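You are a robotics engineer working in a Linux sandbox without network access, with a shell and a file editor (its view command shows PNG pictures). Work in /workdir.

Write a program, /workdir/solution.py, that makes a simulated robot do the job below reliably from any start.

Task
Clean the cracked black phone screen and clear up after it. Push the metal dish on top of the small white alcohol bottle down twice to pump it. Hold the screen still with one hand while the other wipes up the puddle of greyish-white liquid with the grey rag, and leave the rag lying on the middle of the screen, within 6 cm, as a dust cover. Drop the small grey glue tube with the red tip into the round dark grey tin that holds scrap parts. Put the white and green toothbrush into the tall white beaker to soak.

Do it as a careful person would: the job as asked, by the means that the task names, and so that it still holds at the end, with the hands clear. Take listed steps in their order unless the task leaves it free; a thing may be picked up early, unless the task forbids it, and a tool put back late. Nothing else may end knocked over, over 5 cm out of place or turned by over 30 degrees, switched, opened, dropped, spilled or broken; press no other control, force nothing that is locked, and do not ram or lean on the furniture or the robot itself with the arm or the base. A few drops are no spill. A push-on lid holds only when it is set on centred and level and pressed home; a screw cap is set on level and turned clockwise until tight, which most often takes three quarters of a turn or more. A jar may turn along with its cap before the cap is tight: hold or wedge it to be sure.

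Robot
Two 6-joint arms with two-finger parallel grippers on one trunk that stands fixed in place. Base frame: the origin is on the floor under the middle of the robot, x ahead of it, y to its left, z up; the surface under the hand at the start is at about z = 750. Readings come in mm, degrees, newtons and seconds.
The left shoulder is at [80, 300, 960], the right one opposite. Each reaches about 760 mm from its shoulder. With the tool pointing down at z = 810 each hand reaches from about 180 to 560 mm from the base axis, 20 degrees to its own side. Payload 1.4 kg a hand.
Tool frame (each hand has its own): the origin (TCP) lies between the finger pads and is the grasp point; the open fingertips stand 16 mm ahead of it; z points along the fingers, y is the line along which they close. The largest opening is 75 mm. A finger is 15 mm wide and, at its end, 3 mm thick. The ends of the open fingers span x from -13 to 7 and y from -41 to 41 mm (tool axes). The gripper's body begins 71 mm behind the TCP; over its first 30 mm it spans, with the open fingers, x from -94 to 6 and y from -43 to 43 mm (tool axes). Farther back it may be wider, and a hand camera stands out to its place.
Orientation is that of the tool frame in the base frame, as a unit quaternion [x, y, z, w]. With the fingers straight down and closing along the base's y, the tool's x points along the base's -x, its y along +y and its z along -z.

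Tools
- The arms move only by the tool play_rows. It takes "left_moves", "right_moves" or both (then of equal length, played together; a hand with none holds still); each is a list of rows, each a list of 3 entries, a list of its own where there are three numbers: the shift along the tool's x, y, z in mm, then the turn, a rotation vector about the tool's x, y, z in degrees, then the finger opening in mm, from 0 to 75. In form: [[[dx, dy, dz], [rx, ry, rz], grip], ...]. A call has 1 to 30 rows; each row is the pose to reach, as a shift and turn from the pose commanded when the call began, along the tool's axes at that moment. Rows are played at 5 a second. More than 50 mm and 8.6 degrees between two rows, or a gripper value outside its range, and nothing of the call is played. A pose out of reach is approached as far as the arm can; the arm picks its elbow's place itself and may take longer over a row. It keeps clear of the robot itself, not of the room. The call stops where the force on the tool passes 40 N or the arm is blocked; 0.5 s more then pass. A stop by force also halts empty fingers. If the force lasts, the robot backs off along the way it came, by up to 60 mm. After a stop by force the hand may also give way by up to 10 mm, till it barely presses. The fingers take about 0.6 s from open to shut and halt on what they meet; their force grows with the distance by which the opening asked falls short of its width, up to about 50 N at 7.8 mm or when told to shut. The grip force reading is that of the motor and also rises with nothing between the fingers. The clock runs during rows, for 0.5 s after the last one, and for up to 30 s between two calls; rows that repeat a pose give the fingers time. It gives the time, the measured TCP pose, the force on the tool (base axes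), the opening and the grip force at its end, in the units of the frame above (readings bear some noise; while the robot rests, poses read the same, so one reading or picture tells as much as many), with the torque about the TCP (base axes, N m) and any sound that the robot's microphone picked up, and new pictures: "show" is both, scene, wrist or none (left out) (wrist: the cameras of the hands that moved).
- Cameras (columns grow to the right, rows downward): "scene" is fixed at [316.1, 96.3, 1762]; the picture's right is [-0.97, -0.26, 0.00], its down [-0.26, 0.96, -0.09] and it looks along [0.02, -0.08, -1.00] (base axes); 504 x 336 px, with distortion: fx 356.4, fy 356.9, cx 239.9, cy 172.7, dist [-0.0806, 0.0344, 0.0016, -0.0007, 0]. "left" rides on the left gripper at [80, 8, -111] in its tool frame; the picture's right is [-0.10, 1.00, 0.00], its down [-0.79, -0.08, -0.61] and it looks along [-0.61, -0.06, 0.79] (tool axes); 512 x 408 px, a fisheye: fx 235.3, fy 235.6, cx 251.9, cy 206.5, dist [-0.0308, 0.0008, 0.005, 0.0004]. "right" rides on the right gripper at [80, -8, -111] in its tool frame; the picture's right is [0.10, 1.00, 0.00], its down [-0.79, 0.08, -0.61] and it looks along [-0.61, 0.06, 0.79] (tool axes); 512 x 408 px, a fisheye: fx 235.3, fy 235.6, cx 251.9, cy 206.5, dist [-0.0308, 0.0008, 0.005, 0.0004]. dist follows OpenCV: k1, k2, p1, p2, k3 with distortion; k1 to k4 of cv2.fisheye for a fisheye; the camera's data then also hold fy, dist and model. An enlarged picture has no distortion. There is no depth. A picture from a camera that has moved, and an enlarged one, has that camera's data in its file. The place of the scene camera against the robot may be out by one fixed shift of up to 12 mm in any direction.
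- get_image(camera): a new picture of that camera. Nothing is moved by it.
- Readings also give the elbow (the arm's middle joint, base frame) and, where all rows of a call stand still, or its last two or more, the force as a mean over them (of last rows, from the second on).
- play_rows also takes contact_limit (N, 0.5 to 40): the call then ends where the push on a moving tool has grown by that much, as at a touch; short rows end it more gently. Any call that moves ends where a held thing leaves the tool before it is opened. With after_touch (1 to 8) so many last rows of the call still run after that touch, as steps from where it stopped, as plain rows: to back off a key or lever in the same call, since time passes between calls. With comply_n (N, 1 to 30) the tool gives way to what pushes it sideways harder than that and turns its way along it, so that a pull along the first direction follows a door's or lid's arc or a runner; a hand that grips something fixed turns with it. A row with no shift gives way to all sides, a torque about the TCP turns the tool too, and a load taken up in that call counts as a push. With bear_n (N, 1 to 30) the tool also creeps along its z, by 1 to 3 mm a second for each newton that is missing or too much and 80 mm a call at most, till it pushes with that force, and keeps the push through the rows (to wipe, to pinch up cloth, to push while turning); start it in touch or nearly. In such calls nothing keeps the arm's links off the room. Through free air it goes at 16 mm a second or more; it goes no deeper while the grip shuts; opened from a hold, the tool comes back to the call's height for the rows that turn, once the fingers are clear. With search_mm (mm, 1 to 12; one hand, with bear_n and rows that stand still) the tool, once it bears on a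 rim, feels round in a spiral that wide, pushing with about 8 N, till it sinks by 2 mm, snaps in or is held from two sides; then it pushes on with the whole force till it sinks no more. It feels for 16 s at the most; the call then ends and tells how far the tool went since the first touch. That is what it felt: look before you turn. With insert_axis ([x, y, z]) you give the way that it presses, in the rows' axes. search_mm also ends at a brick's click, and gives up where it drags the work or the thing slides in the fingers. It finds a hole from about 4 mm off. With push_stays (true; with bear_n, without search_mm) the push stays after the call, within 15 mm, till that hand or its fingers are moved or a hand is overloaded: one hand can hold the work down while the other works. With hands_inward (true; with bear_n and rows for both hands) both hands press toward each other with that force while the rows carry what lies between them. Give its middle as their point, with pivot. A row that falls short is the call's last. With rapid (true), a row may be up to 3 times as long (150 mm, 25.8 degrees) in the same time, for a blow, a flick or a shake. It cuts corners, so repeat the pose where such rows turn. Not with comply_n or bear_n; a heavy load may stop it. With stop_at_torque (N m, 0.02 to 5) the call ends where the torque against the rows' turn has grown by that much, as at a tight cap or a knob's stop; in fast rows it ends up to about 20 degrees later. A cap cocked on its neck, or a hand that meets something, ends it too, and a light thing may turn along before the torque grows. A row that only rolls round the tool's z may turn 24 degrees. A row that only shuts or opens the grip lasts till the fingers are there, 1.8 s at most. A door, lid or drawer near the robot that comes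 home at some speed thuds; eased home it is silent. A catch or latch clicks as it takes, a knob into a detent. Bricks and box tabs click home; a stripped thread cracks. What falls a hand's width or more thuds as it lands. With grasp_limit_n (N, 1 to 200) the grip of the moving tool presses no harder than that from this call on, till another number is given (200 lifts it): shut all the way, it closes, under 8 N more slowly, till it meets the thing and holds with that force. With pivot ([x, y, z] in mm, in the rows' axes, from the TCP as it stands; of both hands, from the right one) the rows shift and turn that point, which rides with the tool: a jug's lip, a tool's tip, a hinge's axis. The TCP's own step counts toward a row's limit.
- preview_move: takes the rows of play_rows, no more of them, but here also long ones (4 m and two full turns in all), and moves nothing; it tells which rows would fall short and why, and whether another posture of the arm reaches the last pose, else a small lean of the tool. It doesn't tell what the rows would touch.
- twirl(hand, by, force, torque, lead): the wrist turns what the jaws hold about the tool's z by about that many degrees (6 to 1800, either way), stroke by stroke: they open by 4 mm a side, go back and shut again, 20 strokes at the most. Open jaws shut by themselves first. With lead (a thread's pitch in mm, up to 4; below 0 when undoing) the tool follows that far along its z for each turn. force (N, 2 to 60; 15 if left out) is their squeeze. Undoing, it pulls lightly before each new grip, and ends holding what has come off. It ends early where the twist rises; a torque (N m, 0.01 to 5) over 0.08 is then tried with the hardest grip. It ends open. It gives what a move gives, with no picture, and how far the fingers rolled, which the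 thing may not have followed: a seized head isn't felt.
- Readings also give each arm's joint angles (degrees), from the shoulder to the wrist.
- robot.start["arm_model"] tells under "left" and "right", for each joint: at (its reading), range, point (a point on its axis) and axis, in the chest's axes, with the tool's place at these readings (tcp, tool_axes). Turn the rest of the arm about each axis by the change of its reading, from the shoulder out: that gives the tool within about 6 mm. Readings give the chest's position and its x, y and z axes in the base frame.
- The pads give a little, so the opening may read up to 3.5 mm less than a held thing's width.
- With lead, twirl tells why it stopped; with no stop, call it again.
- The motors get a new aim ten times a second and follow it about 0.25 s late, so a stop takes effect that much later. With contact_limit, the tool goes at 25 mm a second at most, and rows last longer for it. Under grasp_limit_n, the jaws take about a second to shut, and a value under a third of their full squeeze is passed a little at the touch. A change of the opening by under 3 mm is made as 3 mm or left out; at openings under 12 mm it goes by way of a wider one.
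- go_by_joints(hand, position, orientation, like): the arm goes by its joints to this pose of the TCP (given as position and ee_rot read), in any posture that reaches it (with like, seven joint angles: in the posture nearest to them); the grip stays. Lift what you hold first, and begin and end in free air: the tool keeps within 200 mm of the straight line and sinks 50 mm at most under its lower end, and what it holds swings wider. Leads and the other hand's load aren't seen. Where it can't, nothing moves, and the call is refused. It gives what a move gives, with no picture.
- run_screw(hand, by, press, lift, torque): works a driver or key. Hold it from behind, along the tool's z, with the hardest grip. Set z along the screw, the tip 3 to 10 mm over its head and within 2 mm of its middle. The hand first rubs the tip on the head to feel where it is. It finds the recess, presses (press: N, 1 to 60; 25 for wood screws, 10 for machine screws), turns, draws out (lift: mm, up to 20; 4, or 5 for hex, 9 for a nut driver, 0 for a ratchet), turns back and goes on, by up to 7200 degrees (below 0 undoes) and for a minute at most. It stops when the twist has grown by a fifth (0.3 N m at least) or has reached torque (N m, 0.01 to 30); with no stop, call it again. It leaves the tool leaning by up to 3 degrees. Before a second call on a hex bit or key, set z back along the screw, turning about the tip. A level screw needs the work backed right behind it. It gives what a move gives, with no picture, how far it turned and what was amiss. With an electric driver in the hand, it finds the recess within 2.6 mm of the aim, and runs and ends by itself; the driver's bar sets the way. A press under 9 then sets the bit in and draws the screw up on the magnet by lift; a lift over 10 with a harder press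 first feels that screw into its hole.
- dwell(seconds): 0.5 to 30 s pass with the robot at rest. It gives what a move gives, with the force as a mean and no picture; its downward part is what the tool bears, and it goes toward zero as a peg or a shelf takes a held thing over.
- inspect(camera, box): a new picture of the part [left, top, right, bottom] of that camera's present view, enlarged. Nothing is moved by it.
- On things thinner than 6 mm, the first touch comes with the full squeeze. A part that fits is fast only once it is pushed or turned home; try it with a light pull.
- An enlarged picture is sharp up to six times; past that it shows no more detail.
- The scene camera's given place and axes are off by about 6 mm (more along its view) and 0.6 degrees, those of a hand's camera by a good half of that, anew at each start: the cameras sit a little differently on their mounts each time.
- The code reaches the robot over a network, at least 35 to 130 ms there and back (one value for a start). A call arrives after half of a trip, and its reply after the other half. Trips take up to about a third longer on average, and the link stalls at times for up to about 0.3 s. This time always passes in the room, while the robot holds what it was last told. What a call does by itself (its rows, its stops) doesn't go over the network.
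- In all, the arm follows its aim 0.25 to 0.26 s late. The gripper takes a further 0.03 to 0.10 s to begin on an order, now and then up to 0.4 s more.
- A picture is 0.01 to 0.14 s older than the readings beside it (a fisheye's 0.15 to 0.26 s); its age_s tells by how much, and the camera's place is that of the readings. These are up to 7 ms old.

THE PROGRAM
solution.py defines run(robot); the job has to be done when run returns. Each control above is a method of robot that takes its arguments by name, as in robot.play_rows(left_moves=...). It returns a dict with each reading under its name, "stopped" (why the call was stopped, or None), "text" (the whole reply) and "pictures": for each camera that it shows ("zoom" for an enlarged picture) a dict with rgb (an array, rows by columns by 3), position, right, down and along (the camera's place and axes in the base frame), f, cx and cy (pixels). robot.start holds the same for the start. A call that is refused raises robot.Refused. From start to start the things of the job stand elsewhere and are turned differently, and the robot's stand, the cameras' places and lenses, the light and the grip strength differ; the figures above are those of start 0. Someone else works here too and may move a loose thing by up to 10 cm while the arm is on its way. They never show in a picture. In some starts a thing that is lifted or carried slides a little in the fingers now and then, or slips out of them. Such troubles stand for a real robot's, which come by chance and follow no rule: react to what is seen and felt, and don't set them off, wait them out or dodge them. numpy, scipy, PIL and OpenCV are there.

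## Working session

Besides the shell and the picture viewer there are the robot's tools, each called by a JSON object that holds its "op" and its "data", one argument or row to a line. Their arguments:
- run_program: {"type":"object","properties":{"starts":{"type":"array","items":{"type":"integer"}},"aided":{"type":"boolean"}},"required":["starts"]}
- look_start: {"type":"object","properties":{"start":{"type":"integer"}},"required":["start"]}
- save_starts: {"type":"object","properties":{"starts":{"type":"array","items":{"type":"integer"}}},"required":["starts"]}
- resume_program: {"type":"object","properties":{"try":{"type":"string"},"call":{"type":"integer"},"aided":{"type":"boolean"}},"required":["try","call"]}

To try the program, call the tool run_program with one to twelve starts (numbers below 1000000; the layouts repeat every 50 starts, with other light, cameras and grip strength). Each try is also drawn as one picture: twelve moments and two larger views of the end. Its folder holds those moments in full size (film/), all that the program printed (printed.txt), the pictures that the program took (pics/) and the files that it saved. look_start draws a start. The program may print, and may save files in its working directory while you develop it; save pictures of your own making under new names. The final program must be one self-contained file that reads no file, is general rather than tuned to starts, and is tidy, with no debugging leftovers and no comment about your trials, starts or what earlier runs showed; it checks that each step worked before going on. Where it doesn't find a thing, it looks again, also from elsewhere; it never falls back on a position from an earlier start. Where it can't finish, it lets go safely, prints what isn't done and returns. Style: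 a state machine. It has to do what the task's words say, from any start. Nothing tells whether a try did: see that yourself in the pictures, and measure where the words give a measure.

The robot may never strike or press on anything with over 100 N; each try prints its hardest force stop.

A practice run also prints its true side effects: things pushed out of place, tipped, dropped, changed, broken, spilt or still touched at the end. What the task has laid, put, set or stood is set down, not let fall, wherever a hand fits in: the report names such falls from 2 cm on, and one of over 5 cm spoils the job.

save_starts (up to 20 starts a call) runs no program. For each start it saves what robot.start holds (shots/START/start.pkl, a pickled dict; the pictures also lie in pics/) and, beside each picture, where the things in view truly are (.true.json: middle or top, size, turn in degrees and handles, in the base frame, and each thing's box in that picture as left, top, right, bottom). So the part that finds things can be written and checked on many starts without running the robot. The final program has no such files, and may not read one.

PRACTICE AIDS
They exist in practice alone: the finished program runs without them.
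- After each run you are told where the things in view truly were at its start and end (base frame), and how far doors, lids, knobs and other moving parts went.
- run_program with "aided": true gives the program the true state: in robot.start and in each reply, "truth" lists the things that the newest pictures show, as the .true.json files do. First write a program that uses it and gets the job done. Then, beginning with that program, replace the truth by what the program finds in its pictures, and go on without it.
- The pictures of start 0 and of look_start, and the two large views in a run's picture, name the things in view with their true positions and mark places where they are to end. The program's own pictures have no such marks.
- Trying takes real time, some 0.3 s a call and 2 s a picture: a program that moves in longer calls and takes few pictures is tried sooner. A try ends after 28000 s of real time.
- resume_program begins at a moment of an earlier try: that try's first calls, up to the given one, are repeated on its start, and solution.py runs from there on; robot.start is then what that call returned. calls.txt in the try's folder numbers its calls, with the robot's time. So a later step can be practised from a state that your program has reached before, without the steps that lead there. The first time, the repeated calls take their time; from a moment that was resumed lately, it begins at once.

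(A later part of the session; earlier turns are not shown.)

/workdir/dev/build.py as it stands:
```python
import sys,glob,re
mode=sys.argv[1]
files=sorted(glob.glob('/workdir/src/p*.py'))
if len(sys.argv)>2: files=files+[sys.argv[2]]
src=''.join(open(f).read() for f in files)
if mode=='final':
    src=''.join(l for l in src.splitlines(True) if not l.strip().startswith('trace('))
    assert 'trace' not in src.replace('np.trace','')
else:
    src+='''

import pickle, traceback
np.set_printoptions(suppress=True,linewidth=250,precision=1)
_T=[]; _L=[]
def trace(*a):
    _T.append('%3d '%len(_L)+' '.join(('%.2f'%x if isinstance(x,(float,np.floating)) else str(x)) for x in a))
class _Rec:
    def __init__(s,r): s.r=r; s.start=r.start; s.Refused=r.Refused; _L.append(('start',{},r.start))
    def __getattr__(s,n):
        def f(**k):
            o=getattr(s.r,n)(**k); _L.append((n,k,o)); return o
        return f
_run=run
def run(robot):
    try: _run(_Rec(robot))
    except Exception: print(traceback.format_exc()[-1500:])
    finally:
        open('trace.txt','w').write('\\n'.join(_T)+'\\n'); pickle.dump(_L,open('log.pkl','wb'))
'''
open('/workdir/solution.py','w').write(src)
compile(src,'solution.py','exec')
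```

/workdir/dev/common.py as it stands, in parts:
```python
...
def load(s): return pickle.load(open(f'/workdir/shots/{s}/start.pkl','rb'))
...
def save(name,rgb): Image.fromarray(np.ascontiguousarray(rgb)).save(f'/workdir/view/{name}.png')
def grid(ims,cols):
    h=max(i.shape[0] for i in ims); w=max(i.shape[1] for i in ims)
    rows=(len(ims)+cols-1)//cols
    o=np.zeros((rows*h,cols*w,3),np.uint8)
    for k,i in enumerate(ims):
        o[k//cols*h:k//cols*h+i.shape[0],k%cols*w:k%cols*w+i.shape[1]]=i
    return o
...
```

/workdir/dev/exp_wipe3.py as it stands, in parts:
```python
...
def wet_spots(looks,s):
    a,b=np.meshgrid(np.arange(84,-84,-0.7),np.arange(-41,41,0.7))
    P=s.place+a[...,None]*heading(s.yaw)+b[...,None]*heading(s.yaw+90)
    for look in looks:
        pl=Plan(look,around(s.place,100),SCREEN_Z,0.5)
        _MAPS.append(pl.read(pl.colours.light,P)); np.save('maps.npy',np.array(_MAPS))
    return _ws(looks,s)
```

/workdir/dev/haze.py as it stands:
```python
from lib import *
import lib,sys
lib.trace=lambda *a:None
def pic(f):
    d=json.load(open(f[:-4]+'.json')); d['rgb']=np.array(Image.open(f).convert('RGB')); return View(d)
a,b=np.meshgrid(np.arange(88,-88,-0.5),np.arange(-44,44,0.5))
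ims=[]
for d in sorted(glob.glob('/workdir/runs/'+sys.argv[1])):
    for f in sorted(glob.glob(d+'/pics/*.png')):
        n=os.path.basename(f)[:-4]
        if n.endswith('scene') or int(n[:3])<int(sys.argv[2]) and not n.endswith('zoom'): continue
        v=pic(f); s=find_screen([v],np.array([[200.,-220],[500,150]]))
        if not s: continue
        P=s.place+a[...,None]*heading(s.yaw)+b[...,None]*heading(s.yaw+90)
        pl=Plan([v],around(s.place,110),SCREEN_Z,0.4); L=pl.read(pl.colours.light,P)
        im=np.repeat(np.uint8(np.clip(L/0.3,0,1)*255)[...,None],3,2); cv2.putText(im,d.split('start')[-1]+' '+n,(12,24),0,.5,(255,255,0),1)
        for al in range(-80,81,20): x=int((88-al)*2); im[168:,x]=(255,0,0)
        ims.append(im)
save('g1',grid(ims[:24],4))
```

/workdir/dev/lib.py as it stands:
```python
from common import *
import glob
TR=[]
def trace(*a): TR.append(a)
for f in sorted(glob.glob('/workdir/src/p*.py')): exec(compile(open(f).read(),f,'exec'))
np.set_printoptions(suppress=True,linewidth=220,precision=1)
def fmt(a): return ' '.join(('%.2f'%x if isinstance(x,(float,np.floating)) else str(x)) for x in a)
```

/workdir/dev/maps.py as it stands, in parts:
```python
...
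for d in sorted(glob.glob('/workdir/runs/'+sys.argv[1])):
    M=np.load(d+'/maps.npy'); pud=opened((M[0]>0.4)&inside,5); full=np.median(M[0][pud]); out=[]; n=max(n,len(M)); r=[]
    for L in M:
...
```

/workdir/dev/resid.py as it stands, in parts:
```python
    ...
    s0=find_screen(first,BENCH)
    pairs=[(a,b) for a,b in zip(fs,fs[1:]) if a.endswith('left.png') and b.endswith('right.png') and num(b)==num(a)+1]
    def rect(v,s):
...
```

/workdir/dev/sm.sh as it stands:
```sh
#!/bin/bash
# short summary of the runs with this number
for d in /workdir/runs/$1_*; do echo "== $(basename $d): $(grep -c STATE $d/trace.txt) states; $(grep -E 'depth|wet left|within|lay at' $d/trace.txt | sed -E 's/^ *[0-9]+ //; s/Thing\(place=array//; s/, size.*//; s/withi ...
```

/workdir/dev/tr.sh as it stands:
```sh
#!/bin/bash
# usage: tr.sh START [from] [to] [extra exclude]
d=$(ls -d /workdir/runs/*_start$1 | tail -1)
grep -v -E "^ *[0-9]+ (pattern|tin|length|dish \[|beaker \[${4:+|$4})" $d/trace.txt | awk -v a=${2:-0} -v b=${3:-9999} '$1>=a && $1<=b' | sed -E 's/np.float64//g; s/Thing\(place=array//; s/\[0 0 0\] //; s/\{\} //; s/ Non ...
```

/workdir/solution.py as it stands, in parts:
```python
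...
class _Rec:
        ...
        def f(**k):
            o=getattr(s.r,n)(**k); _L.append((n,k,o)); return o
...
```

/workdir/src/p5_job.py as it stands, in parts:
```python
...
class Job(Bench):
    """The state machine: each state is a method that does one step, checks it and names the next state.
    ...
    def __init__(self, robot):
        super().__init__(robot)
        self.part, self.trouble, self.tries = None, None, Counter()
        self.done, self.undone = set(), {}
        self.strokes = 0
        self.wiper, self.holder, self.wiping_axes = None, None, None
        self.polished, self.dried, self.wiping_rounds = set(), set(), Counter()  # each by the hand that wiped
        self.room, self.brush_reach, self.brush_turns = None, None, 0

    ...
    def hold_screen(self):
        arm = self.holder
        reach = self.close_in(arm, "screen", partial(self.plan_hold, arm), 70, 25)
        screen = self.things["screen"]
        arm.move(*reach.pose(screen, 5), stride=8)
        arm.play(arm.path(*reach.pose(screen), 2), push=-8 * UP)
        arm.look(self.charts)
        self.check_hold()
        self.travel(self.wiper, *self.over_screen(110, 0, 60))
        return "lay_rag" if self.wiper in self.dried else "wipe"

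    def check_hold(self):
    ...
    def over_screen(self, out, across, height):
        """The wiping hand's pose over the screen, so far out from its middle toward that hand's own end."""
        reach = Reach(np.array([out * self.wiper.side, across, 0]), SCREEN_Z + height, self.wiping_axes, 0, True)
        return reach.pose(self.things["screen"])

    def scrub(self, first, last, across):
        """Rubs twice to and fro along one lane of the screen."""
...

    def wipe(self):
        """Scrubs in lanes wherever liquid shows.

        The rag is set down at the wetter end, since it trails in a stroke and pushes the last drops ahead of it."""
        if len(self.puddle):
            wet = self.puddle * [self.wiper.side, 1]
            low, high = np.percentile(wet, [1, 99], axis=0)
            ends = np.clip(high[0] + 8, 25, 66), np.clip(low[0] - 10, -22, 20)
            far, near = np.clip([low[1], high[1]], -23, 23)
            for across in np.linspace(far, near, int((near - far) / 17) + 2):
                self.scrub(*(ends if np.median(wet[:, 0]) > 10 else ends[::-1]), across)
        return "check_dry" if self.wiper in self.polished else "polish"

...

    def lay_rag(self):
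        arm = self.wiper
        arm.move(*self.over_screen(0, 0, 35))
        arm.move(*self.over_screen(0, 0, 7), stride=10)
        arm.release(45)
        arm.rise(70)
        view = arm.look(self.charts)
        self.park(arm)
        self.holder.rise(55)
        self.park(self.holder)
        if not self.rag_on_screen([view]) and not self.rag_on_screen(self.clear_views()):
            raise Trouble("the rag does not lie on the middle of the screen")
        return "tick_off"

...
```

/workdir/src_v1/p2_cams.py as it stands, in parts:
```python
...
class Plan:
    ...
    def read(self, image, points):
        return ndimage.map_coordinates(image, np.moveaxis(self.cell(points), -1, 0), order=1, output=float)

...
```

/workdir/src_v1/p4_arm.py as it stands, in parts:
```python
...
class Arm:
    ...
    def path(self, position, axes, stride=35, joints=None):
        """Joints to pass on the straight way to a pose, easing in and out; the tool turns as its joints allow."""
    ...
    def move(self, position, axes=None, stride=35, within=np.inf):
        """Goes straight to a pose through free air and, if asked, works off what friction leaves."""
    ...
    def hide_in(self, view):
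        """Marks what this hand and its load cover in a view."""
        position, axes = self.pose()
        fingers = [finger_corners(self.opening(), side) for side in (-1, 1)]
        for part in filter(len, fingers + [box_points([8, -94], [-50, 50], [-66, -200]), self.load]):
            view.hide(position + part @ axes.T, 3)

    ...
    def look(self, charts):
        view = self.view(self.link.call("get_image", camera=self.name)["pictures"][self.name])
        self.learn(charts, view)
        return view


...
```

{"op": "run_program", "data": {
  "starts": [9,12,0,16]
}}

```text
start 9: the program ran to its end; ended at 402 s after 173 calls; force stops 0; side effects: none; picture: runs/029_start9/film.png
truly, at the start (base frame, mm): alcohol dish middle [725.0, 25.0, 843.0], slid to -0.0 (shut 0.0, open 7.0); grey cleaning rag middle [383.0, -199.0, 767.0], its own corners [[352.0, -185.0, 762.0], [367.0, -173.0, 756.0], [358.0, -184.0, 756.0], [360.0, -199.0, 755.0]], 30% lying open; cracked phone screen middle [397.0, -87.0, 754.0], turned -93.0 degrees; small glue tube middle [404.0, 112.0, 754.0], turned -3.0 degrees; scrap tin middle [450.0, 185.0, 768.0], turned -90.0 degrees; cleaning brush middle [508.0, -224.0, 761.0], turned 45.0 degrees; waste water beaker middle [615.0, 20.0, 811.0], turned -90.0 degrees; tweezer leaf middle [439.0, -279.0, 757.0], turned to -0.0 degrees (shut 0.0, open 3.0); black tweezers middle [437.0, -282.0, 754.0], turned -132.0 degrees; cross precision screwdriver middle [487.0, -290.0, 759.0], turned 26.0 degrees; flux syringe middle [480.0, -317.0, 759.0], turned 26.0 degrees; flux brush middle [502.0, -294.0, 756.0], turned 26.0 degrees; steel probe middle [498.0, -274.0, 755.0], turned 18.0 degrees; dead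 camera module middle [450.0, 202.0, 757.0], turned -90.0 degrees; nylon pry stick middle [502.0, -260.0, 754.0], turned 26.0 degrees; dead camera module middle [458.0, 185.0, 757.0], turned -70.0 degrees
truly, at the end (base frame, mm): alcohol dish middle [725.0, 25.0, 843.0], slid to -0.0 (shut 0.0, open 7.0); grey cleaning rag middle [405.0, -80.0, 763.0], its own corners [[443.0, -111.0, 762.0], [428.0, -116.0, 766.0], [358.0, -95.0, 759.0], [370.0, -92.0, 761.0]], 55% lying open; cracked phone screen middle [398.0, -88.0, 754.0], turned -94.0 degrees; small glue tube middle [404.0, 112.0, 754.0], turned -3.0 degrees; scrap tin middle [450.0, 185.0, 768.0], turned -90.0 degrees; cleaning brush middle [508.0, -224.0, 761.0], turned 45.0 degrees; waste water beaker middle [615.0, 20.0, 811.0], turned -90.0 degrees; microscope head middle [517.0, 470.0, 961.0], slid to 30.0 (shut 0.0, open 30.0); focus knob middle [572.0, 438.0, 962.0], turned to 269.8 degrees (shut 0.0, open 270.0); heat switch middle [400.0, -475.0, 811.0], turned to -9.0 degrees (shut -9.0, open 9.0); vacuum switch middle [400.0, -505.0, 811.0], turned to -9.0 degrees (shut -9.0, open 9.0); tweezer leaf middle [439.0, -279.0, 757.0], turned to -0.0 degrees (shut 0.0, open 3.0); black tweezers middle [437.0, -282.0, 754.0], turned -132.0 degrees; cross precision screwdriver middle [487.0, -290.0, 759.0], turned 26.0 degrees; flux syringe middle [480.0, -317.0, 759.0], turned 26.0 degrees; dead camera module middle [450.0, 202.0, 757.0], turned -90.0 degrees
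truly, parts that move: alcohol dish slides from 0 (shut) to 7 (open) mm: -0 at the start, -0 to -0 on the way, -0 at the end; tweezer leaf turns from 0 (shut) to 3 (open) degrees: -0 at the start, -0 to -0 on the way, -0 at the end; heat switch turns from -9 (shut) to 9 (open) degrees: -9 at the start, -9 to -9 on the way, -9 at the end; vacuum switch turns from -9 (shut) to 9 (open) degrees: -9 at the start, -9 to -9 on the way, -9 at the end; microscope head slides from 0 (shut) to 30 (open) mm: 30 at the start, 30 to 30 on the way, 30 at the end; focus knob turns from 0 (shut) to 270 (open) degrees: 269.8 at the start, 269.8 to 269.8 on the way, 269.8 at the end
Not done: polish the end of the screen that was held (some liquid still shows on the screen).

start 12: the program ran to its end; ended at 371 s after 169 calls; force stops 0; side effects: none; picture: runs/029_start12/film.png
truly, at the start (base frame, mm): alcohol dish middle [725.0, 75.0, 843.0], slid to -0.0 (shut 0.0, open 7.0); grey cleaning rag middle [383.0, -149.0, 767.0], its own corners [[352.0, -135.0, 762.0], [367.0, -123.0, 756.0], [358.0, -134.0, 756.0], [360.0, -149.0, 755.0]], 30% lying open; cracked phone screen middle [397.0, -37.0, 754.0], turned -93.0 degrees; small glue tube middle [370.0, 247.0, 754.0], turned -152.0 degrees; scrap tin middle [450.0, 235.0, 768.0], turned -90.0 degrees; cleaning brush middle [508.0, -174.0, 761.0], turned 45.0 degrees; waste water beaker middle [615.0, 70.0, 811.0], turned -90.0 degrees; heat switch middle [400.0, -425.0, 811.0], turned to -9.0 degrees (shut -9.0, open 9.0); dead camera module middle [450.0, 252.0, 757.0], turned -90.0 degrees; tweezer leaf middle [439.0, -229.0, 757.0], turned to -0.0 degrees (shut 0.0, open 3.0); flux syringe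 middle [480.0, -267.0, 759.0], turned 26.0 degrees; cross precision screwdriver middle [487.0, -240.0, 759.0], turned 26.0 degrees; dead camera module middle [458.0, 235.0, 757.0], turned -70.0 degrees; black tweezers middle [437.0, -232.0, 754.0], turned -132.0 degrees; dead camera module middle [450.0, 218.0, 757.0], turned -50.0 degrees; vacuum switch middle [400.0, -455.0, 811.0], turned to -9.0 degrees (shut -9.0, open 9.0)
truly, at the end (base frame, mm): alcohol dish middle [725.0, 75.0, 843.0], slid to -0.0 (shut 0.0, open 7.0); grey cleaning rag middle [392.0, -46.0, 764.0], its own corners [[358.0, -84.0, 759.0], [354.0, -61.0, 762.0], [386.0, 3.0, 760.0], [382.0, -11.0, 758.0]], 53% lying open; cracked phone screen middle [405.0, -37.0, 754.0], turned -93.0 degrees; small glue tube middle [370.0, 247.0, 754.0], turned -152.0 degrees; scrap tin middle [450.0, 235.0, 768.0], turned -90.0 degrees; cleaning brush middle [508.0, -174.0, 761.0], turned 45.0 degrees; waste water beaker middle [615.0, 70.0, 811.0], turned -90.0 degrees; heat switch middle [400.0, -425.0, 811.0], turned to -9.0 degrees (shut -9.0, open 9.0); vacuum switch middle [400.0, -455.0, 811.0], turned to -9.0 degrees (shut -9.0, open 9.0); microscope head middle [517.0, 520.0, 961.0], slid to 30.0 (shut 0.0, open 30.0); focus knob middle [572.0, 488.0, 962.0], turned to 269.8 degrees (shut 0.0, open 270.0); dead camera module middle [450.0, 252.0, 757.0], turned -90.0 degrees; temperature dial middle [399.0, -575.0, 818.0], turned to -0.0 degrees (shut 0.0, open 270.0); tweezer leaf middle [440.0, -229.0, 757.0], turned to -0.0 degrees (shut 0.0, open 3.0); dead camera module middle [458.0, 235.0, 757.0], turned -70.0 degrees; dead camera module middle [450.0, 218.0, 757.0], turned -50.0 degrees
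truly, parts that move: alcohol dish slides from 0 (shut) to 7 (open) mm: -0 at the start, -0 to -0 on the way, -0 at the end; heat switch turns from -9 (shut) to 9 (open) degrees: -9 at the start, -9 to -9 on the way, -9 at the end; tweezer leaf turns from 0 (shut) to 3 (open) degrees: -0 at the start, -0 to -0 on the way, -0 at the end; vacuum switch turns from -9 (shut) to 9 (open) degrees: -9 at the start, -9 to -9 on the way, -9 at the end; microscope head slides from 0 (shut) to 30 (open) mm: 30 at the start, 30 to 30 on the way, 30 at the end; focus knob turns from 0 (shut) to 270 (open) degrees: 269.8 at the start, 269.8 to 269.8 on the way, 269.8 at the end; temperature dial turns from 0 (shut) to 270 (open) degrees: -0 at the start, -0 to -0 on the way, -0 at the end
Not done: polish the end of the screen that was held (some liquid still shows on the screen).

start 0: the program ran to its end; ended at 373 s after 166 calls; force stops 0; side effects: none; picture: runs/029_start0/film.png
truly, at the start (base frame, mm): alcohol dish middle [675.0, 25.0, 843.0], slid to -0.0 (shut 0.0, open 7.0); grey cleaning rag middle [333.0, -199.0, 767.0], its own corners [[302.0, -185.0, 762.0], [317.0, -173.0, 756.0], [308.0, -184.0, 756.0], [310.0, -199.0, 755.0]], 30% lying open; cracked phone screen middle [347.0, -87.0, 754.0], turned -93.0 degrees; small glue tube middle [355.0, 108.0, 754.0], turned -4.0 degrees; scrap tin middle [400.0, 185.0, 768.0], turned -90.0 degrees; cleaning brush middle [458.0, -224.0, 761.0], turned 45.0 degrees; waste water beaker middle [565.0, 20.0, 811.0], turned -90.0 degrees; cross precision screwdriver middle [437.0, -290.0, 759.0], turned 26.0 degrees; tweezer leaf middle [389.0, -279.0, 757.0], turned to -0.0 degrees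 (shut 0.0, open 3.0); flux syringe middle [430.0, -317.0, 759.0], turned 26.0 degrees; black tweezers middle [387.0, -282.0, 754.0], turned -132.0 degrees; flux brush middle [452.0, -294.0, 756.0], turned 26.0 degrees; steel probe middle [448.0, -274.0, 755.0], turned 18.0 degrees; nylon pry stick middle [452.0, -260.0, 754.0], turned 26.0 degrees; dead camera module middle [400.0, 202.0, 757.0], turned -90.0 degrees; dead camera module middle [408.0, 185.0, 757.0], turned -70.0 degrees
truly, at the end (base frame, mm): alcohol dish middle [675.0, 25.0, 843.0], slid to -0.0 (shut 0.0, open 7.0); grey cleaning rag middle [352.0, -89.0, 764.0], its own corners [[305.0, -105.0, 763.0], [318.0, -99.0, 770.0], [353.0, -55.0, 763.0], [345.0, -47.0, 758.0]], 50% lying open; cracked phone screen middle [346.0, -87.0, 754.0], turned -94.0 degrees; small glue tube middle [355.0, 108.0, 754.0], turned -4.0 degrees; scrap tin middle [400.0, 185.0, 768.0], turned -90.0 degrees; cleaning brush middle [458.0, -224.0, 761.0], turned 45.0 degrees; waste water beaker middle [565.0, 20.0, 811.0], turned -90.0 degrees; microscope head middle [467.0, 470.0, 961.0], slid to 30.0 (shut 0.0, open 30.0); focus knob middle [522.0, 438.0, 962.0], turned to 269.8 degrees (shut 0.0, open 270.0); heat switch middle [350.0, -475.0, 811.0], turned to -9.0 degrees (shut -9.0, open 9.0); vacuum switch middle [350.0, -505.0, 811.0], turned to -9.0 degrees (shut -9.0, open 9.0); tweezer leaf middle [389.0, -279.0, 757.0], turned to -0.0 degrees (shut 0.0, open 3.0); black tweezers middle [387.0, -282.0, 754.0], turned -132.0 degrees; cross precision screwdriver middle [437.0, -290.0, 759.0], turned 26.0 degrees; flux syringe middle [430.0, -317.0, 759.0], turned 26.0 degrees; dead camera module middle [400.0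, 202.0, 757.0], turned -90.0 degrees
truly, parts that move: alcohol dish slides from 0 (shut) to 7 (open) mm: -0 at the start, -0 to -0 on the way, -0 at the end; tweezer leaf turns from 0 (shut) to 3 (open) degrees: -0 at the start, -0 to -0 on the way, -0 at the end; heat switch turns from -9 (shut) to 9 (open) degrees: -9 at the start, -9 to -9 on the way, -9 at the end; microscope head slides from 0 (shut) to 30 (open) mm: 30 at the start, 30 to 30 on the way, 30 at the end; focus knob turns from 0 (shut) to 270 (open) degrees: 269.8 at the start, 269.8 to 269.8 on the way, 269.8 at the end; vacuum switch turns from -9 (shut) to 9 (open) degrees: -9 at the start, -9 to -9 on the way, -9 at the end
Not done: polish the end of the screen that was held (some liquid still shows on the screen).

start 16: the program ran to its end; ended at 289 s after 127 calls; force stops 0; side effects: none; picture: runs/029_start16/film.png
truly, at the start (base frame, mm): alcohol dish middle [625.0, 125.0, 843.0], slid to -0.0 (shut 0.0, open 7.0); grey cleaning rag middle [283.0, -99.0, 767.0], its own corners [[252.0, -85.0, 762.0], [267.0, -73.0, 756.0], [258.0, -84.0, 756.0], [260.0, -99.0, 755.0]], 30% lying open; cracked phone screen middle [297.0, 13.0, 754.0], turned -93.0 degrees; small glue tube middle [330.0, 216.0, 754.0], turned -164.0 degrees; scrap tin middle [350.0, 285.0, 768.0], turned -90.0 degrees; cleaning brush middle [408.0, -124.0, 761.0], turned 45.0 degrees; waste water beaker middle [515.0, 120.0, 811.0], turned -90.0 degrees; dead camera module middle [358.0, 285.0, 757.0], turned -70.0 degrees; dead camera module middle [350.0, 302.0, 757.0], turned -90.0 degrees; dead camera module middle [350.0, 268.0, 757.0], turned -50.0 degrees; heat switch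 middle [300.0, -375.0, 811.0], turned to -9.0 degrees (shut -9.0, open 9.0); flux syringe middle [380.0, -217.0, 759.0], turned 26.0 degrees; star precision screwdriver middle [500.0, -295.0, 755.0], turned -6.0 degrees; flip phone lid middle [496.0, 282.0, 764.0], turned to -0.0 degrees (shut 0.0, open 160.0); double wipe sachet middle [438.0, 231.0, 751.0], turned -74.0 degrees; flat precision screwdriver middle [505.0, -322.0, 755.0], turned 3.0 degrees
truly, at the end (base frame, mm): alcohol dish middle [625.0, 125.0, 843.0], slid to -0.0 (shut 0.0, open 7.0); grey cleaning rag middle [290.0, -6.0, 764.0], its own corners [[256.0, -45.0, 759.0], [254.0, -27.0, 762.0], [281.0, 39.0, 757.0], [278.0, 29.0, 759.0]], 52% lying open; cracked phone screen middle [297.0, 16.0, 754.0], turned -93.0 degrees; small glue tube middle [330.0, 216.0, 754.0], turned -164.0 degrees; scrap tin middle [350.0, 285.0, 768.0], turned -90.0 degrees; cleaning brush middle [408.0, -124.0, 761.0], turned 45.0 degrees; waste water beaker middle [515.0, 120.0, 811.0], turned -90.0 degrees; heat switch middle [300.0, -375.0, 811.0], turned to -9.0 degrees (shut -9.0, open 9.0); vacuum switch middle [300.0, -405.0, 811.0], turned to -9.0 degrees (shut -9.0, open 9.0); microscope head middle [417.0, 570.0, 961.0], slid to 30.0 (shut 0.0, open 30.0); focus knob middle [472.0, 538.0, 962.0], turned to 269.8 degrees (shut 0.0, open 270.0); heated screen separator middle [362.0, -455.0, 790.0], turned -90.0 degrees; temperature dial middle [299.0, -525.0, 818.0], turned to -0.0 degrees (shut 0.0, open 270.0); dead camera module middle [350.0, 302.0, 757.0], turned -90.0 degrees; dead camera module middle [358.0, 285.0, 757.0], turned -70.0 degrees; flux syringe middle [380.0, -217.0, 759.0], turned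 26.0 degrees
truly, parts that move: alcohol dish slides from 0 (shut) to 7 (open) mm: -0 at the start, -0 to -0 on the way, -0 at the end; heat switch turns from -9 (shut) to 9 (open) degrees: -9 at the start, -9 to -9 on the way, -9 at the end; flip phone lid turns from 0 (shut) to 160 (open) degrees: -0 at the start, -0 to -0 on the way, -0 at the end; vacuum switch turns from -9 (shut) to 9 (open) degrees: -9 at the start, -9 to -9 on the way, -9 at the end; tweezer leaf turns from 0 (shut) to 3 (open) degrees: -0 at the start, -0 to -0 on the way, -0 at the end; microscope head slides from 0 (shut) to 30 (open) mm: 30 at the start, 30 to 30 on the way, 30 at the end; focus knob turns from 0 (shut) to 270 (open) degrees: 269.8 at the start, 269.8 to 269.8 on the way, 269.8 at the end; temperature dial turns from 0 (shut) to 270 (open) degrees: -0 at the start, -0 to -0 on the way, -0 at the end
The job is done.
```

```bash
cd /workdir/dev; ./sm.sh 029; python3 - <<'E'
from lib import *
rows=[]; raw=[]
for d in sorted(glob.glob('/workdir/runs/029_*')):
    M=np.load(d+'/maps.npy'); r=[]
    for L in M[1:7]:
        im=np.repeat(np.uint8(np.clip(L/0.5,0,1)*255)[...,None],3,2); cv2.putText(im,d.split('start')[-1],(12,26),0,.5,(255,255,0),1); r.append(im)
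    rows.append(r)
    fs=sorted(glob.glob(d+'/pics/*.png')); num=lambda f:int(os.path.basename(f)[:3])
    pairs=[(a,b) for a,b in zip(fs,fs[1:]) if a.endswith('left.png') and b.endswith('right.png') and num(b)==num(a)+1]
    lastf=[f for f in fs if f.endswith('left.png')][-1]
    raw+=[np.array(Image.open(f).convert('RGB').crop((66,40,446,260))) for f in (pairs[0][1],*pairs[1],lastf)]
n=max(map(len,rows))
save('g1',grid([i for r in rows for i in r+[r[0]*0]*(n-len(r))],n)); save('g2',grid(raw,4))
E
```

```text
== 029_start0: 28 states; wet left 0;wet left 11;wet left 13;wet left 19;wet left 29;
== 029_start12: 28 states; wet left 0;wet left 17;wet left 23;wet left 28;wet left 20;
== 029_start16: 22 states; wet left 0;wet left 0;
== 029_start9: 28 states; wet left 0;wet left 60;wet left 90;wet left 40;wet left 39;
```

View /workdir/view/g1.png

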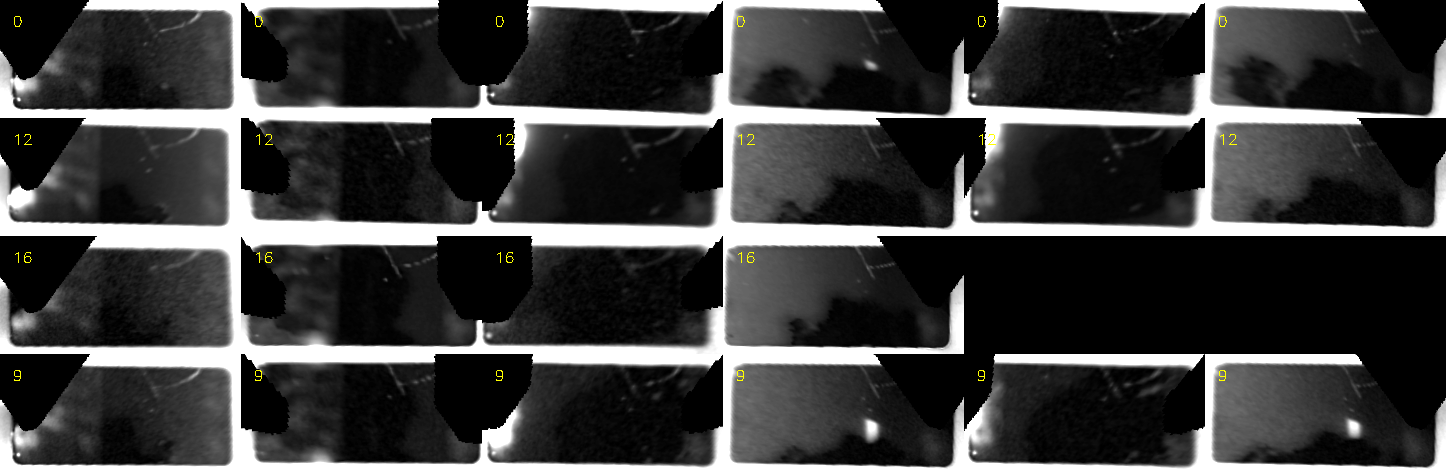

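View /workdir/view/g2.png

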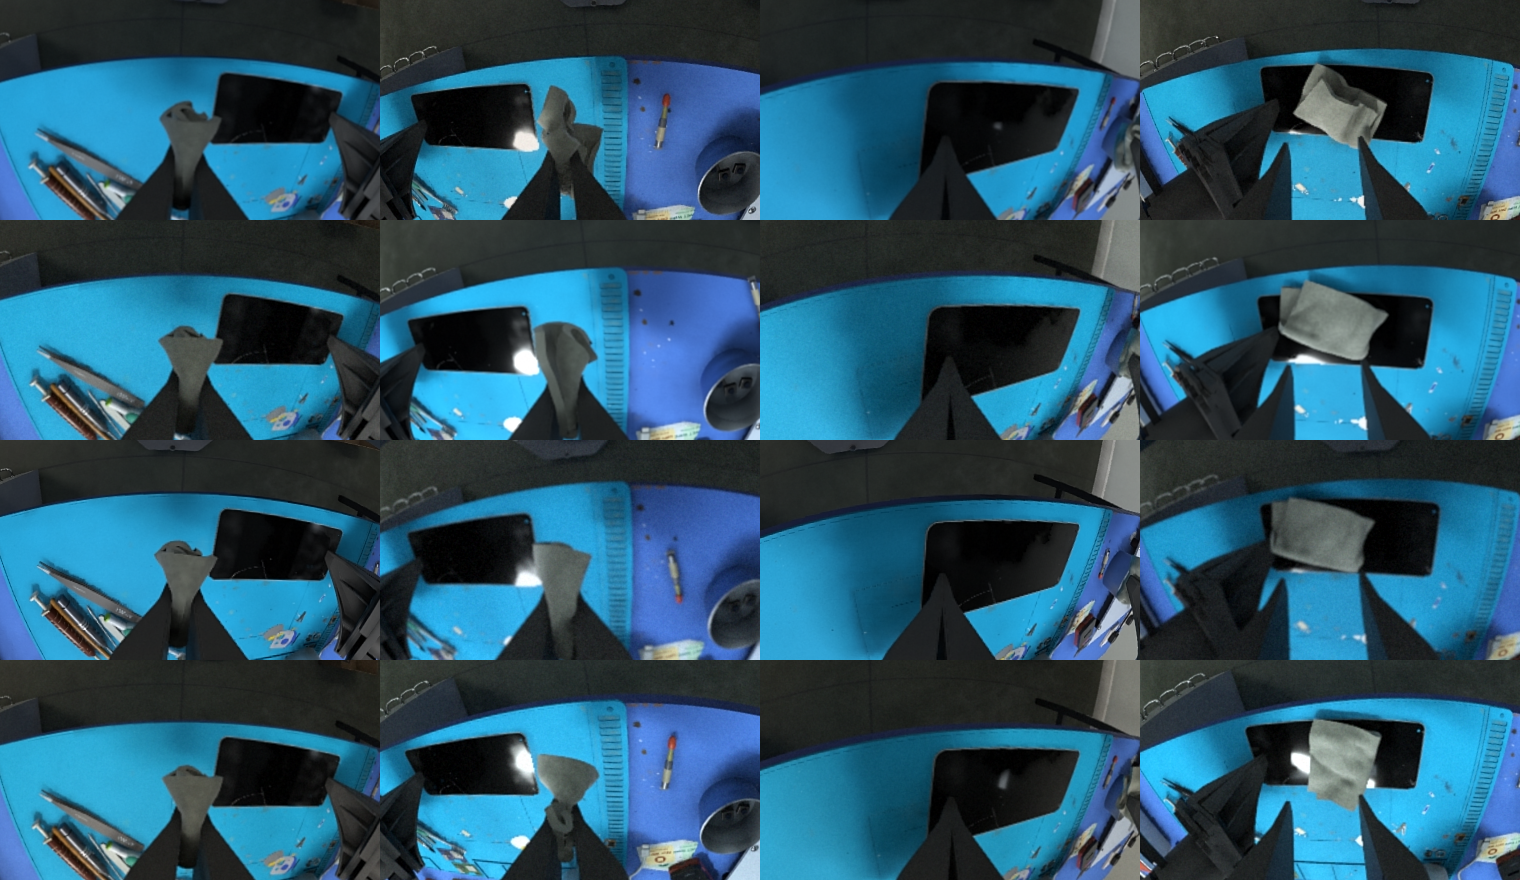

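```bash
cd /workdir/dev; python3 haze.py '029_start12' 50; ./tr.sh 12 42 68 | grep play | cut -c1-140
```

```text
 42 play right 4 {'bear_n': 2} tips [383.7 -80. 759.5] miss [1.8 1.4 -3.3] F [-0.9 -0.1 3.9] w 8.20 t74.50
 43 play right 28 {'bear_n': 2} tips [393. -53.2 757.3] miss [10.2 23.8 -3.4] F [2.7 4.6 6.4] w 8.20 t80.70
 44 play right 5 tips [386.2 -71.8 765.7] miss [-6.8 -17.4 -22.5] F [2.9 1.7 -1.8] w 8.20 t82.30
 45 play right 4 tips [365.9 -84. 781.5] miss [-2.1 -5.8 -1.3] F [4. 0.9 -1.8] w 8.20 t83.60
 46 play right 6 tips [363.3 -82.7 761.7] miss [-4.6 -4.6 -1.1] F [-0.2 -1.5 1.2] w 8.20 t85.40
 47 play right 4 {'bear_n': 2} tips [364.3 -81.9 759.1] miss [0.9 0.8 -2.6] F [-3.9 -2.5 5.5] w 8.20 t86.80
 48 play right 28 {'bear_n': 2} tips [375.8 -56.6 757.1] miss [7.8 19.9 -3.] F [4.1 4.9 6.7] w 8.20 t93.10
 49 play right 5 tips [368.1 -75.1 768.1] miss [-7.8 -17.3 -20.] F [-3.8 -1. -1.3] w 8.20 t94.70
 50 play right 7 tips [368.6 -8.2 780.3] miss [2.2 -4.2 -2.6] F [-4.8 -3.8 0.4] w 8.20 t96.70
 51 play right 5 tips [366. -3.6 762.1] miss [-0.4 0.2 -0.8] F [-0.4 -1.2 2.3] w 8.20 t98.20
 52 play right 4 {'bear_n': 2} tips [366.5 -3.2 759.9] miss [0.5 0.4 -2.3] F [-0.5 -0.8 4.] w 8.20 t99.60
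 53 play right 28 {'bear_n': 2} tips [368.3 -7. 758.7] miss [1.8 -3.2 -1.1] F [-4. -4.6 6.1] w 8.20 t105.80
 54 play right 5 tips [365.7 -2.6 777.9] miss [-2.5 4.3 -12.8] F [4.1 2.5 -3.4] w 8.20 t107.40
 55 play right 3 tips [381.3 -5. 781.3] miss [-2.3 -0.3 -1.7] F [-4.7 -1.2 1.9] w 8.20 t108.60
 56 play right 5 tips [383.5 -4.2 764.4] miss [-0.1 0.5 1.4] F [-0.1 0.4 2.1] w 8.20 t110.20
 57 play right 4 {'bear_n': 2} tips [385.3 -2.7 760.] miss [1.6 1.3 -4.5] F [-1.4 -0.5 3.9] w 8.20 t111.50
 58 play right 28 {'bear_n': 2} tips [387.3 -7.7 759.] miss [3.6 -3.1 -1.] F [-3.7 -4.4 6.4] w 8.20 t117.70
 59 play right 5 tips [384.4 -4. 774.] miss [-2.8 3.6 -17.] F [0.6 0.2 -1.7] w 8.20 t119.30
 60 play right 3 tips [398.1 -3.4 783.3] miss [-2.7 2.1 0.3] F [-8.6 -4.4 1.1] w 8.20 t120.50
 61 play right 6 tips [399.8 -6.5 763.6] miss [-1.1 -0.9 0.7] F [-2.3 -0.3 1.2] w 8.20 t122.30
 62 play right 4 {'bear_n': 2} tips [401.3 -5.8 760.4] miss [1.3 0.6 -3.3] F [0.1 0.1 3.3] w 8.20 t123.60
 63 play right 28 {'bear_n': 2} tips [405.5 -9.5 759.2] miss [4.5 -4. -1.2] F [-3.4 -5.4 7.1] w 8.20 t129.90
 64 play right 5 tips [401.9 -5.5 773.] miss [-3.6 4. -18.1] F [-2.2 -2. -1.8] w 8.20 t131.40
 65 play right 3 tips [415.2 -4. 783.4] miss [-3. 2.3 0.4] F [-8.7 -3.8 -0.5] w 8.20 t132.60
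 66 play right 6 tips [418.1 -6.5 763.3] miss [-0.2 -0.2 0.3] F [-1.3 0.5 1.9] w 8.20 t134.40
 67 play right 4 {'bear_n': 2} tips [419.6 -5.7 760.6] miss [1.3 0.7 -2.8] F [0.6 -0.5 4.8] w 8.20 t135.80
 68 play right 28 {'bear_n': 2} tips [422.1 -13.7 759.5] miss [3.9 -7.2 -0.9] F [-7.9 -7.4 7.4] w 8.20 t142.00
```

View /workdir/view/g1.png

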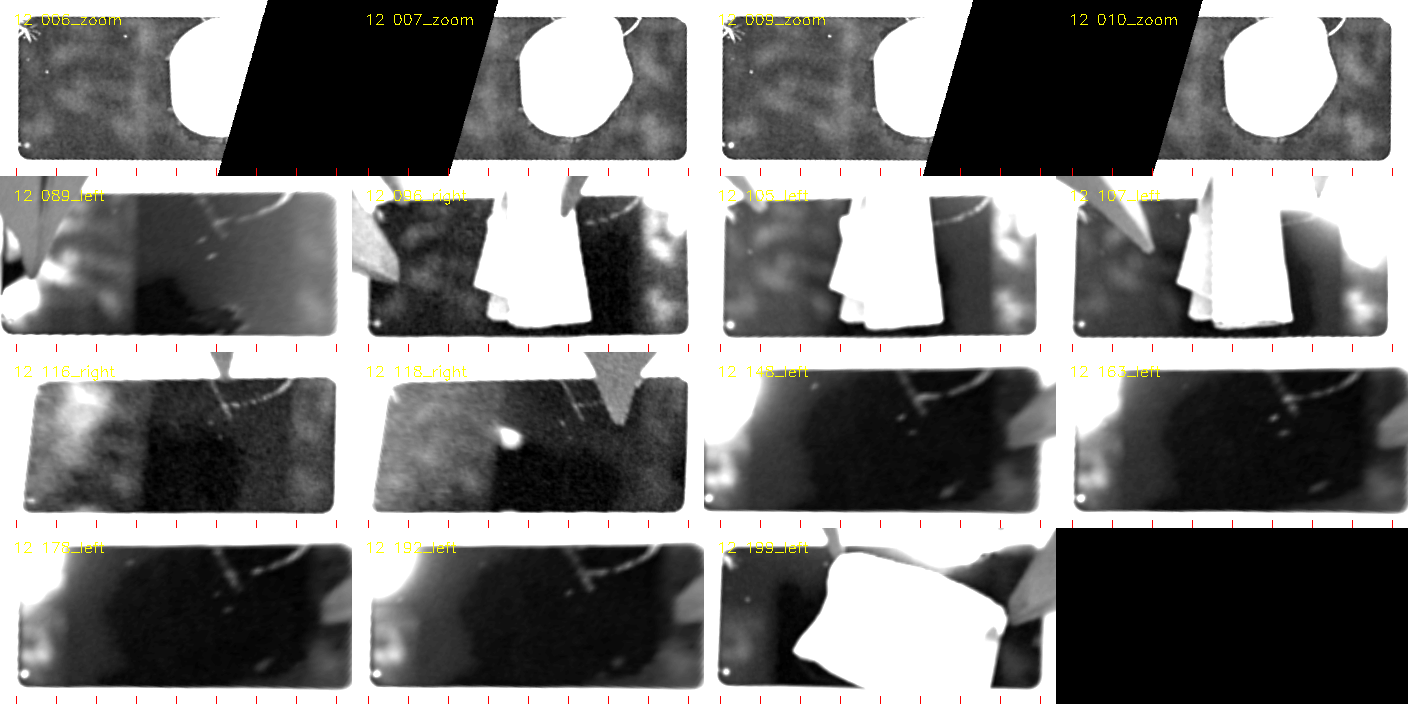

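```bash
cd /workdir; python3 - <<'E'
p='src/p5_job.py'; s=open(p).read()
def rep(a,b,n=1):
    global s
    assert s.count(a)==n,(a,s.count(a))
    s=s.replace(a,b)
rep('''        self.polished, self.dried, self.wiping_rounds = set(), set(), Counter()  # each by the hand that wiped
''','''        self.wiping_rounds, self.dry, self.polished_by = 0, False, set()
''')
rep('''        return "lay_rag" if self.wiper in self.dried else "wipe"
''','''        return "choose_rub"
''')
a=s.index("    def wipe(self):"); b=s.index("    def lay_rag(self")
s=s[:a]+'''    def choose_rub(self):
        if len(self.puddle):
            return "wipe"
        if self.wiper not in self.polished_by:
            return "polish"
        return "lay_rag" if self.dry else "check_dry"

    def wipe(self):
        """Scrubs in lanes wherever liquid shows.

        The rag is set down at the wetter end, since it trails in a stroke and pushes the last drops ahead of it."""
        wet = self.puddle * [self.wiper.side, 1]
        low, high = np.percentile(wet, [1, 99], axis=0)
        ends = np.clip(high[0] + 8, 25, 66), np.clip(low[0] - 10, -22, 20)
        far, near = np.clip([low[1], high[1]], -23, 23)
        for across in np.linspace(far, near, int((near - far) / 17) + 2):
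            self.scrub(*(ends if np.median(wet[:, 0]) > 10 else ends[::-1]), across)
        self.puddle = self.puddle[:0]
        self.wiping_rounds += 1
        return "choose_rub"

    def polish(self):
        """Rubs the last film and the smudges off the wiping hand's half of the screen.

        The strokes aim beyond the screen's end, since the rag's drag holds the soft wrist back."""
        for across in np.linspace(26, -26, 4):
            self.scrub(-18, 108, across)
        self.polished_by.add(self.wiper)
        return "choose_rub"

    def check_dry(self):
        """With the rag drawn aside, both hands' cameras tell whether another round of wiping is needed."""
        self.wiper.move(*self.over_screen(110, 0, 60))
        views = [arm.look(self.charts) for arm in (self.left, self.right)]
        self.right.hide_in(views[0])
        self.left.hide_in(views[1])
        wet = wet_spots([[view] for view in views], self.things["screen"])
        wet = wet[wet[:, 0] * self.wiper.side > -35]
        trace("wet left", len(wet))
        if len(wet) < 8:
            self.dry = True
        elif self.wiping_rounds < self.TRIES:
            self.puddle = wet
        else:
            self.dry, self.undone[self.part] = True, "some liquid still shows on the screen"
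        return "choose_rub"

'''+s[b:]
open(p,'w').write(s)
E
cd dev; cat > exp_wipe4.py <<'E'
Job.PARTS = {k: v for k, v in Job.PARTS.items() if k in ("survey", "clean_screen", "change_hands", "review")}
E
python3 build.py dev exp_wipe4.py
```

```text
(no output)
```

{"op": "run_program", "data": {
  "starts": [12,6]
}}

```text
start 12: the program ran to its end; ended at 284 s after 138 calls; force stops 0; side effects: none; picture: runs/030_start12/film.png
truly, at the start (base frame, mm): alcohol dish middle [725.0, 75.0, 843.0], slid to -0.0 (shut 0.0, open 7.0); grey cleaning rag middle [383.0, -149.0, 767.0], its own corners [[352.0, -135.0, 762.0], [367.0, -123.0, 756.0], [358.0, -134.0, 756.0], [360.0, -149.0, 755.0]], 30% lying open; cracked phone screen middle [397.0, -37.0, 754.0], turned -93.0 degrees; small glue tube middle [370.0, 247.0, 754.0], turned -152.0 degrees; scrap tin middle [450.0, 235.0, 768.0], turned -90.0 degrees; cleaning brush middle [508.0, -174.0, 761.0], turned 45.0 degrees; waste water beaker middle [615.0, 70.0, 811.0], turned -90.0 degrees; heat switch middle [400.0, -425.0, 811.0], turned to -9.0 degrees (shut -9.0, open 9.0); dead camera module middle [450.0, 252.0, 757.0], turned -90.0 degrees; tweezer leaf middle [439.0, -229.0, 757.0], turned to -0.0 degrees (shut 0.0, open 3.0); flux syringe middle [480.0, -267.0, 759.0], turned 26.0 degrees; cross precision screwdriver middle [487.0, -240.0, 759.0], turned 26.0 degrees; dead camera module middle [458.0, 235.0, 757.0], turned -70.0 degrees; black tweezers middle [437.0, -232.0, 754.0], turned -132.0 degrees; dead camera module middle [450.0, 218.0, 757.0], turned -50.0 degrees; vacuum switch middle [400.0, -455.0, 811.0], turned to -9.0 degrees (shut -9.0, open 9.0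)
truly, at the end (base frame, mm): alcohol dish middle [725.0, 75.0, 843.0], slid to -0.0 (shut 0.0, open 7.0); grey cleaning rag middle [388.0, -59.0, 763.0], its own corners [[359.0, -101.0, 759.0], [354.0, -81.0, 761.0], [377.0, -13.0, 757.0], [373.0, -26.0, 759.0]], 53% lying open; cracked phone screen middle [402.0, -38.0, 754.0], turned -94.0 degrees; small glue tube middle [370.0, 247.0, 754.0], turned -152.0 degrees; scrap tin middle [450.0, 235.0, 768.0], turned -90.0 degrees; cleaning brush middle [508.0, -174.0, 761.0], turned 45.0 degrees; waste water beaker middle [615.0, 70.0, 811.0], turned -90.0 degrees; heat switch middle [400.0, -425.0, 811.0], turned to -9.0 degrees (shut -9.0, open 9.0); vacuum switch middle [400.0, -455.0, 811.0], turned to -9.0 degrees (shut -9.0, open 9.0); microscope head middle [517.0, 520.0, 961.0], slid to 30.0 (shut 0.0, open 30.0); focus knob middle [572.0, 488.0, 962.0], turned to 269.8 degrees (shut 0.0, open 270.0); dead camera module middle [450.0, 252.0, 757.0], turned -90.0 degrees; temperature dial middle [399.0, -575.0, 818.0], turned to -0.0 degrees (shut 0.0, open 270.0); dead camera module middle [458.0, 235.0, 757.0], turned -70.0 degrees; tweezer leaf middle [440.0, -229.0, 757.0], turned to -0.0 degrees (shut 0.0, open 3.0); dead camera module middle [450.0, 218.0, 757.0], turned -50.0 degrees
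truly, parts that move: alcohol dish slides from 0 (shut) to 7 (open) mm: -0 at the start, -0 to -0 on the way, -0 at the end; heat switch turns from -9 (shut) to 9 (open) degrees: -9 at the start, -9 to -9 on the way, -9 at the end; tweezer leaf turns from 0 (shut) to 3 (open) degrees: -0 at the start, -0 to -0 on the way, -0 at the end; vacuum switch turns from -9 (shut) to 9 (open) degrees: -9 at the start, -9 to -9 on the way, -9 at the end; microscope head slides from 0 (shut) to 30 (open) mm: 30 at the start, 30 to 30 on the way, 30 at the end; focus knob turns from 0 (shut) to 270 (open) degrees: 269.8 at the start, 269.8 to 269.8 on the way, 269.8 at the end; temperature dial turns from 0 (shut) to 270 (open) degrees: -0 at the start, -0 to -0 on the way, -0 at the end
The job is done.

start 6: the program ran to its end; ended at 283 s after 130 calls; force stops 0; side effects: none; picture: runs/030_start6/film.png
truly, at the start (base frame, mm): alcohol dish middle [625.0, 25.0, 843.0], slid to -0.0 (shut 0.0, open 7.0); grey cleaning rag middle [283.0, -199.0, 767.0], its own corners [[252.0, -185.0, 762.0], [267.0, -173.0, 756.0], [258.0, -184.0, 756.0], [260.0, -199.0, 755.0]], 30% lying open; cracked phone screen middle [297.0, -87.0, 754.0], turned -93.0 degrees; small glue tube middle [312.0, 118.0, 754.0], turned -1.0 degrees; scrap tin middle [350.0, 185.0, 768.0], turned -90.0 degrees; cleaning brush middle [408.0, -224.0, 761.0], turned 45.0 degrees; waste water beaker middle [515.0, 20.0, 811.0], turned -90.0 degrees; flux syringe middle [380.0, -317.0, 759.0], turned 26.0 degrees; flux brush middle [402.0, -294.0, 756.0], turned 26.0 degrees; cross precision screwdriver middle [387.0, -290.0, 759.0], turned 26.0 degrees; steel probe middle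 [398.0, -274.0, 755.0], turned 18.0 degrees; nylon pry stick middle [402.0, -260.0, 754.0], turned 26.0 degrees; tweezer leaf middle [339.0, -279.0, 757.0], turned to -0.0 degrees (shut 0.0, open 3.0); black tweezers middle [337.0, -282.0, 754.0], turned -132.0 degrees; dead camera module middle [350.0, 202.0, 757.0], turned -90.0 degrees; phone circuit board middle [475.0, -224.0, 754.0], turned -92.0 degrees
truly, at the end (base frame, mm): alcohol dish middle [625.0, 25.0, 843.0], slid to -0.0 (shut 0.0, open 7.0); grey cleaning rag middle [297.0, -84.0, 763.0], its own corners [[338.0, -111.0, 759.0], [333.0, -105.0, 762.0], [259.0, -107.0, 764.0], [262.0, -108.0, 759.0]], 51% lying open; cracked phone screen middle [295.0, -85.0, 754.0], turned -93.0 degrees; small glue tube middle [312.0, 118.0, 754.0], turned -1.0 degrees; scrap tin middle [350.0, 185.0, 768.0], turned -90.0 degrees; cleaning brush middle [408.0, -224.0, 761.0], turned 45.0 degrees; waste water beaker middle [515.0, 20.0, 811.0], turned -90.0 degrees; microscope head middle [417.0, 470.0, 961.0], slid to 30.0 (shut 0.0, open 30.0); focus knob middle [472.0, 438.0, 962.0], turned to 269.8 degrees (shut 0.0, open 270.0); heat switch middle [300.0, -475.0, 811.0], turned to -9.0 degrees (shut -9.0, open 9.0); vacuum switch middle [300.0, -505.0, 811.0], turned to -9.0 degrees (shut -9.0, open 9.0); tweezer leaf middle [339.0, -279.0, 757.0], turned to -0.0 degrees (shut 0.0, open 3.0); cross precision screwdriver middle [386.0, -290.0, 759.0], turned 26.0 degrees; flux syringe middle [380.0, -317.0, 759.0], turned 26.0 degrees; black tweezers middle [337.0, -282.0, 754.0], turned -132.0 degrees; video microscope middle [403.0, 426.0, 893.0], turned -90.0 degrees
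truly, parts that move: alcohol dish slides from 0 (shut) to 7 (open) mm: -0 at the start, -0 to -0 on the way, -0 at the end; tweezer leaf turns from 0 (shut) to 3 (open) degrees: -0 at the start, -0 to -0 on the way, -0 at the end; microscope head slides from 0 (shut) to 30 (open) mm: 30 at the start, 30 to 30 on the way, 30 at the end; focus knob turns from 0 (shut) to 270 (open) degrees: 269.8 at the start, 269.8 to 269.8 on the way, 269.8 at the end; heat switch turns from -9 (shut) to 9 (open) degrees: -9 at the start, -9 to -9 on the way, -9 at the end; vacuum switch turns from -9 (shut) to 9 (open) degrees: -9 at the start, -9 to -9 on the way, -9 at the end
The job is done.
```

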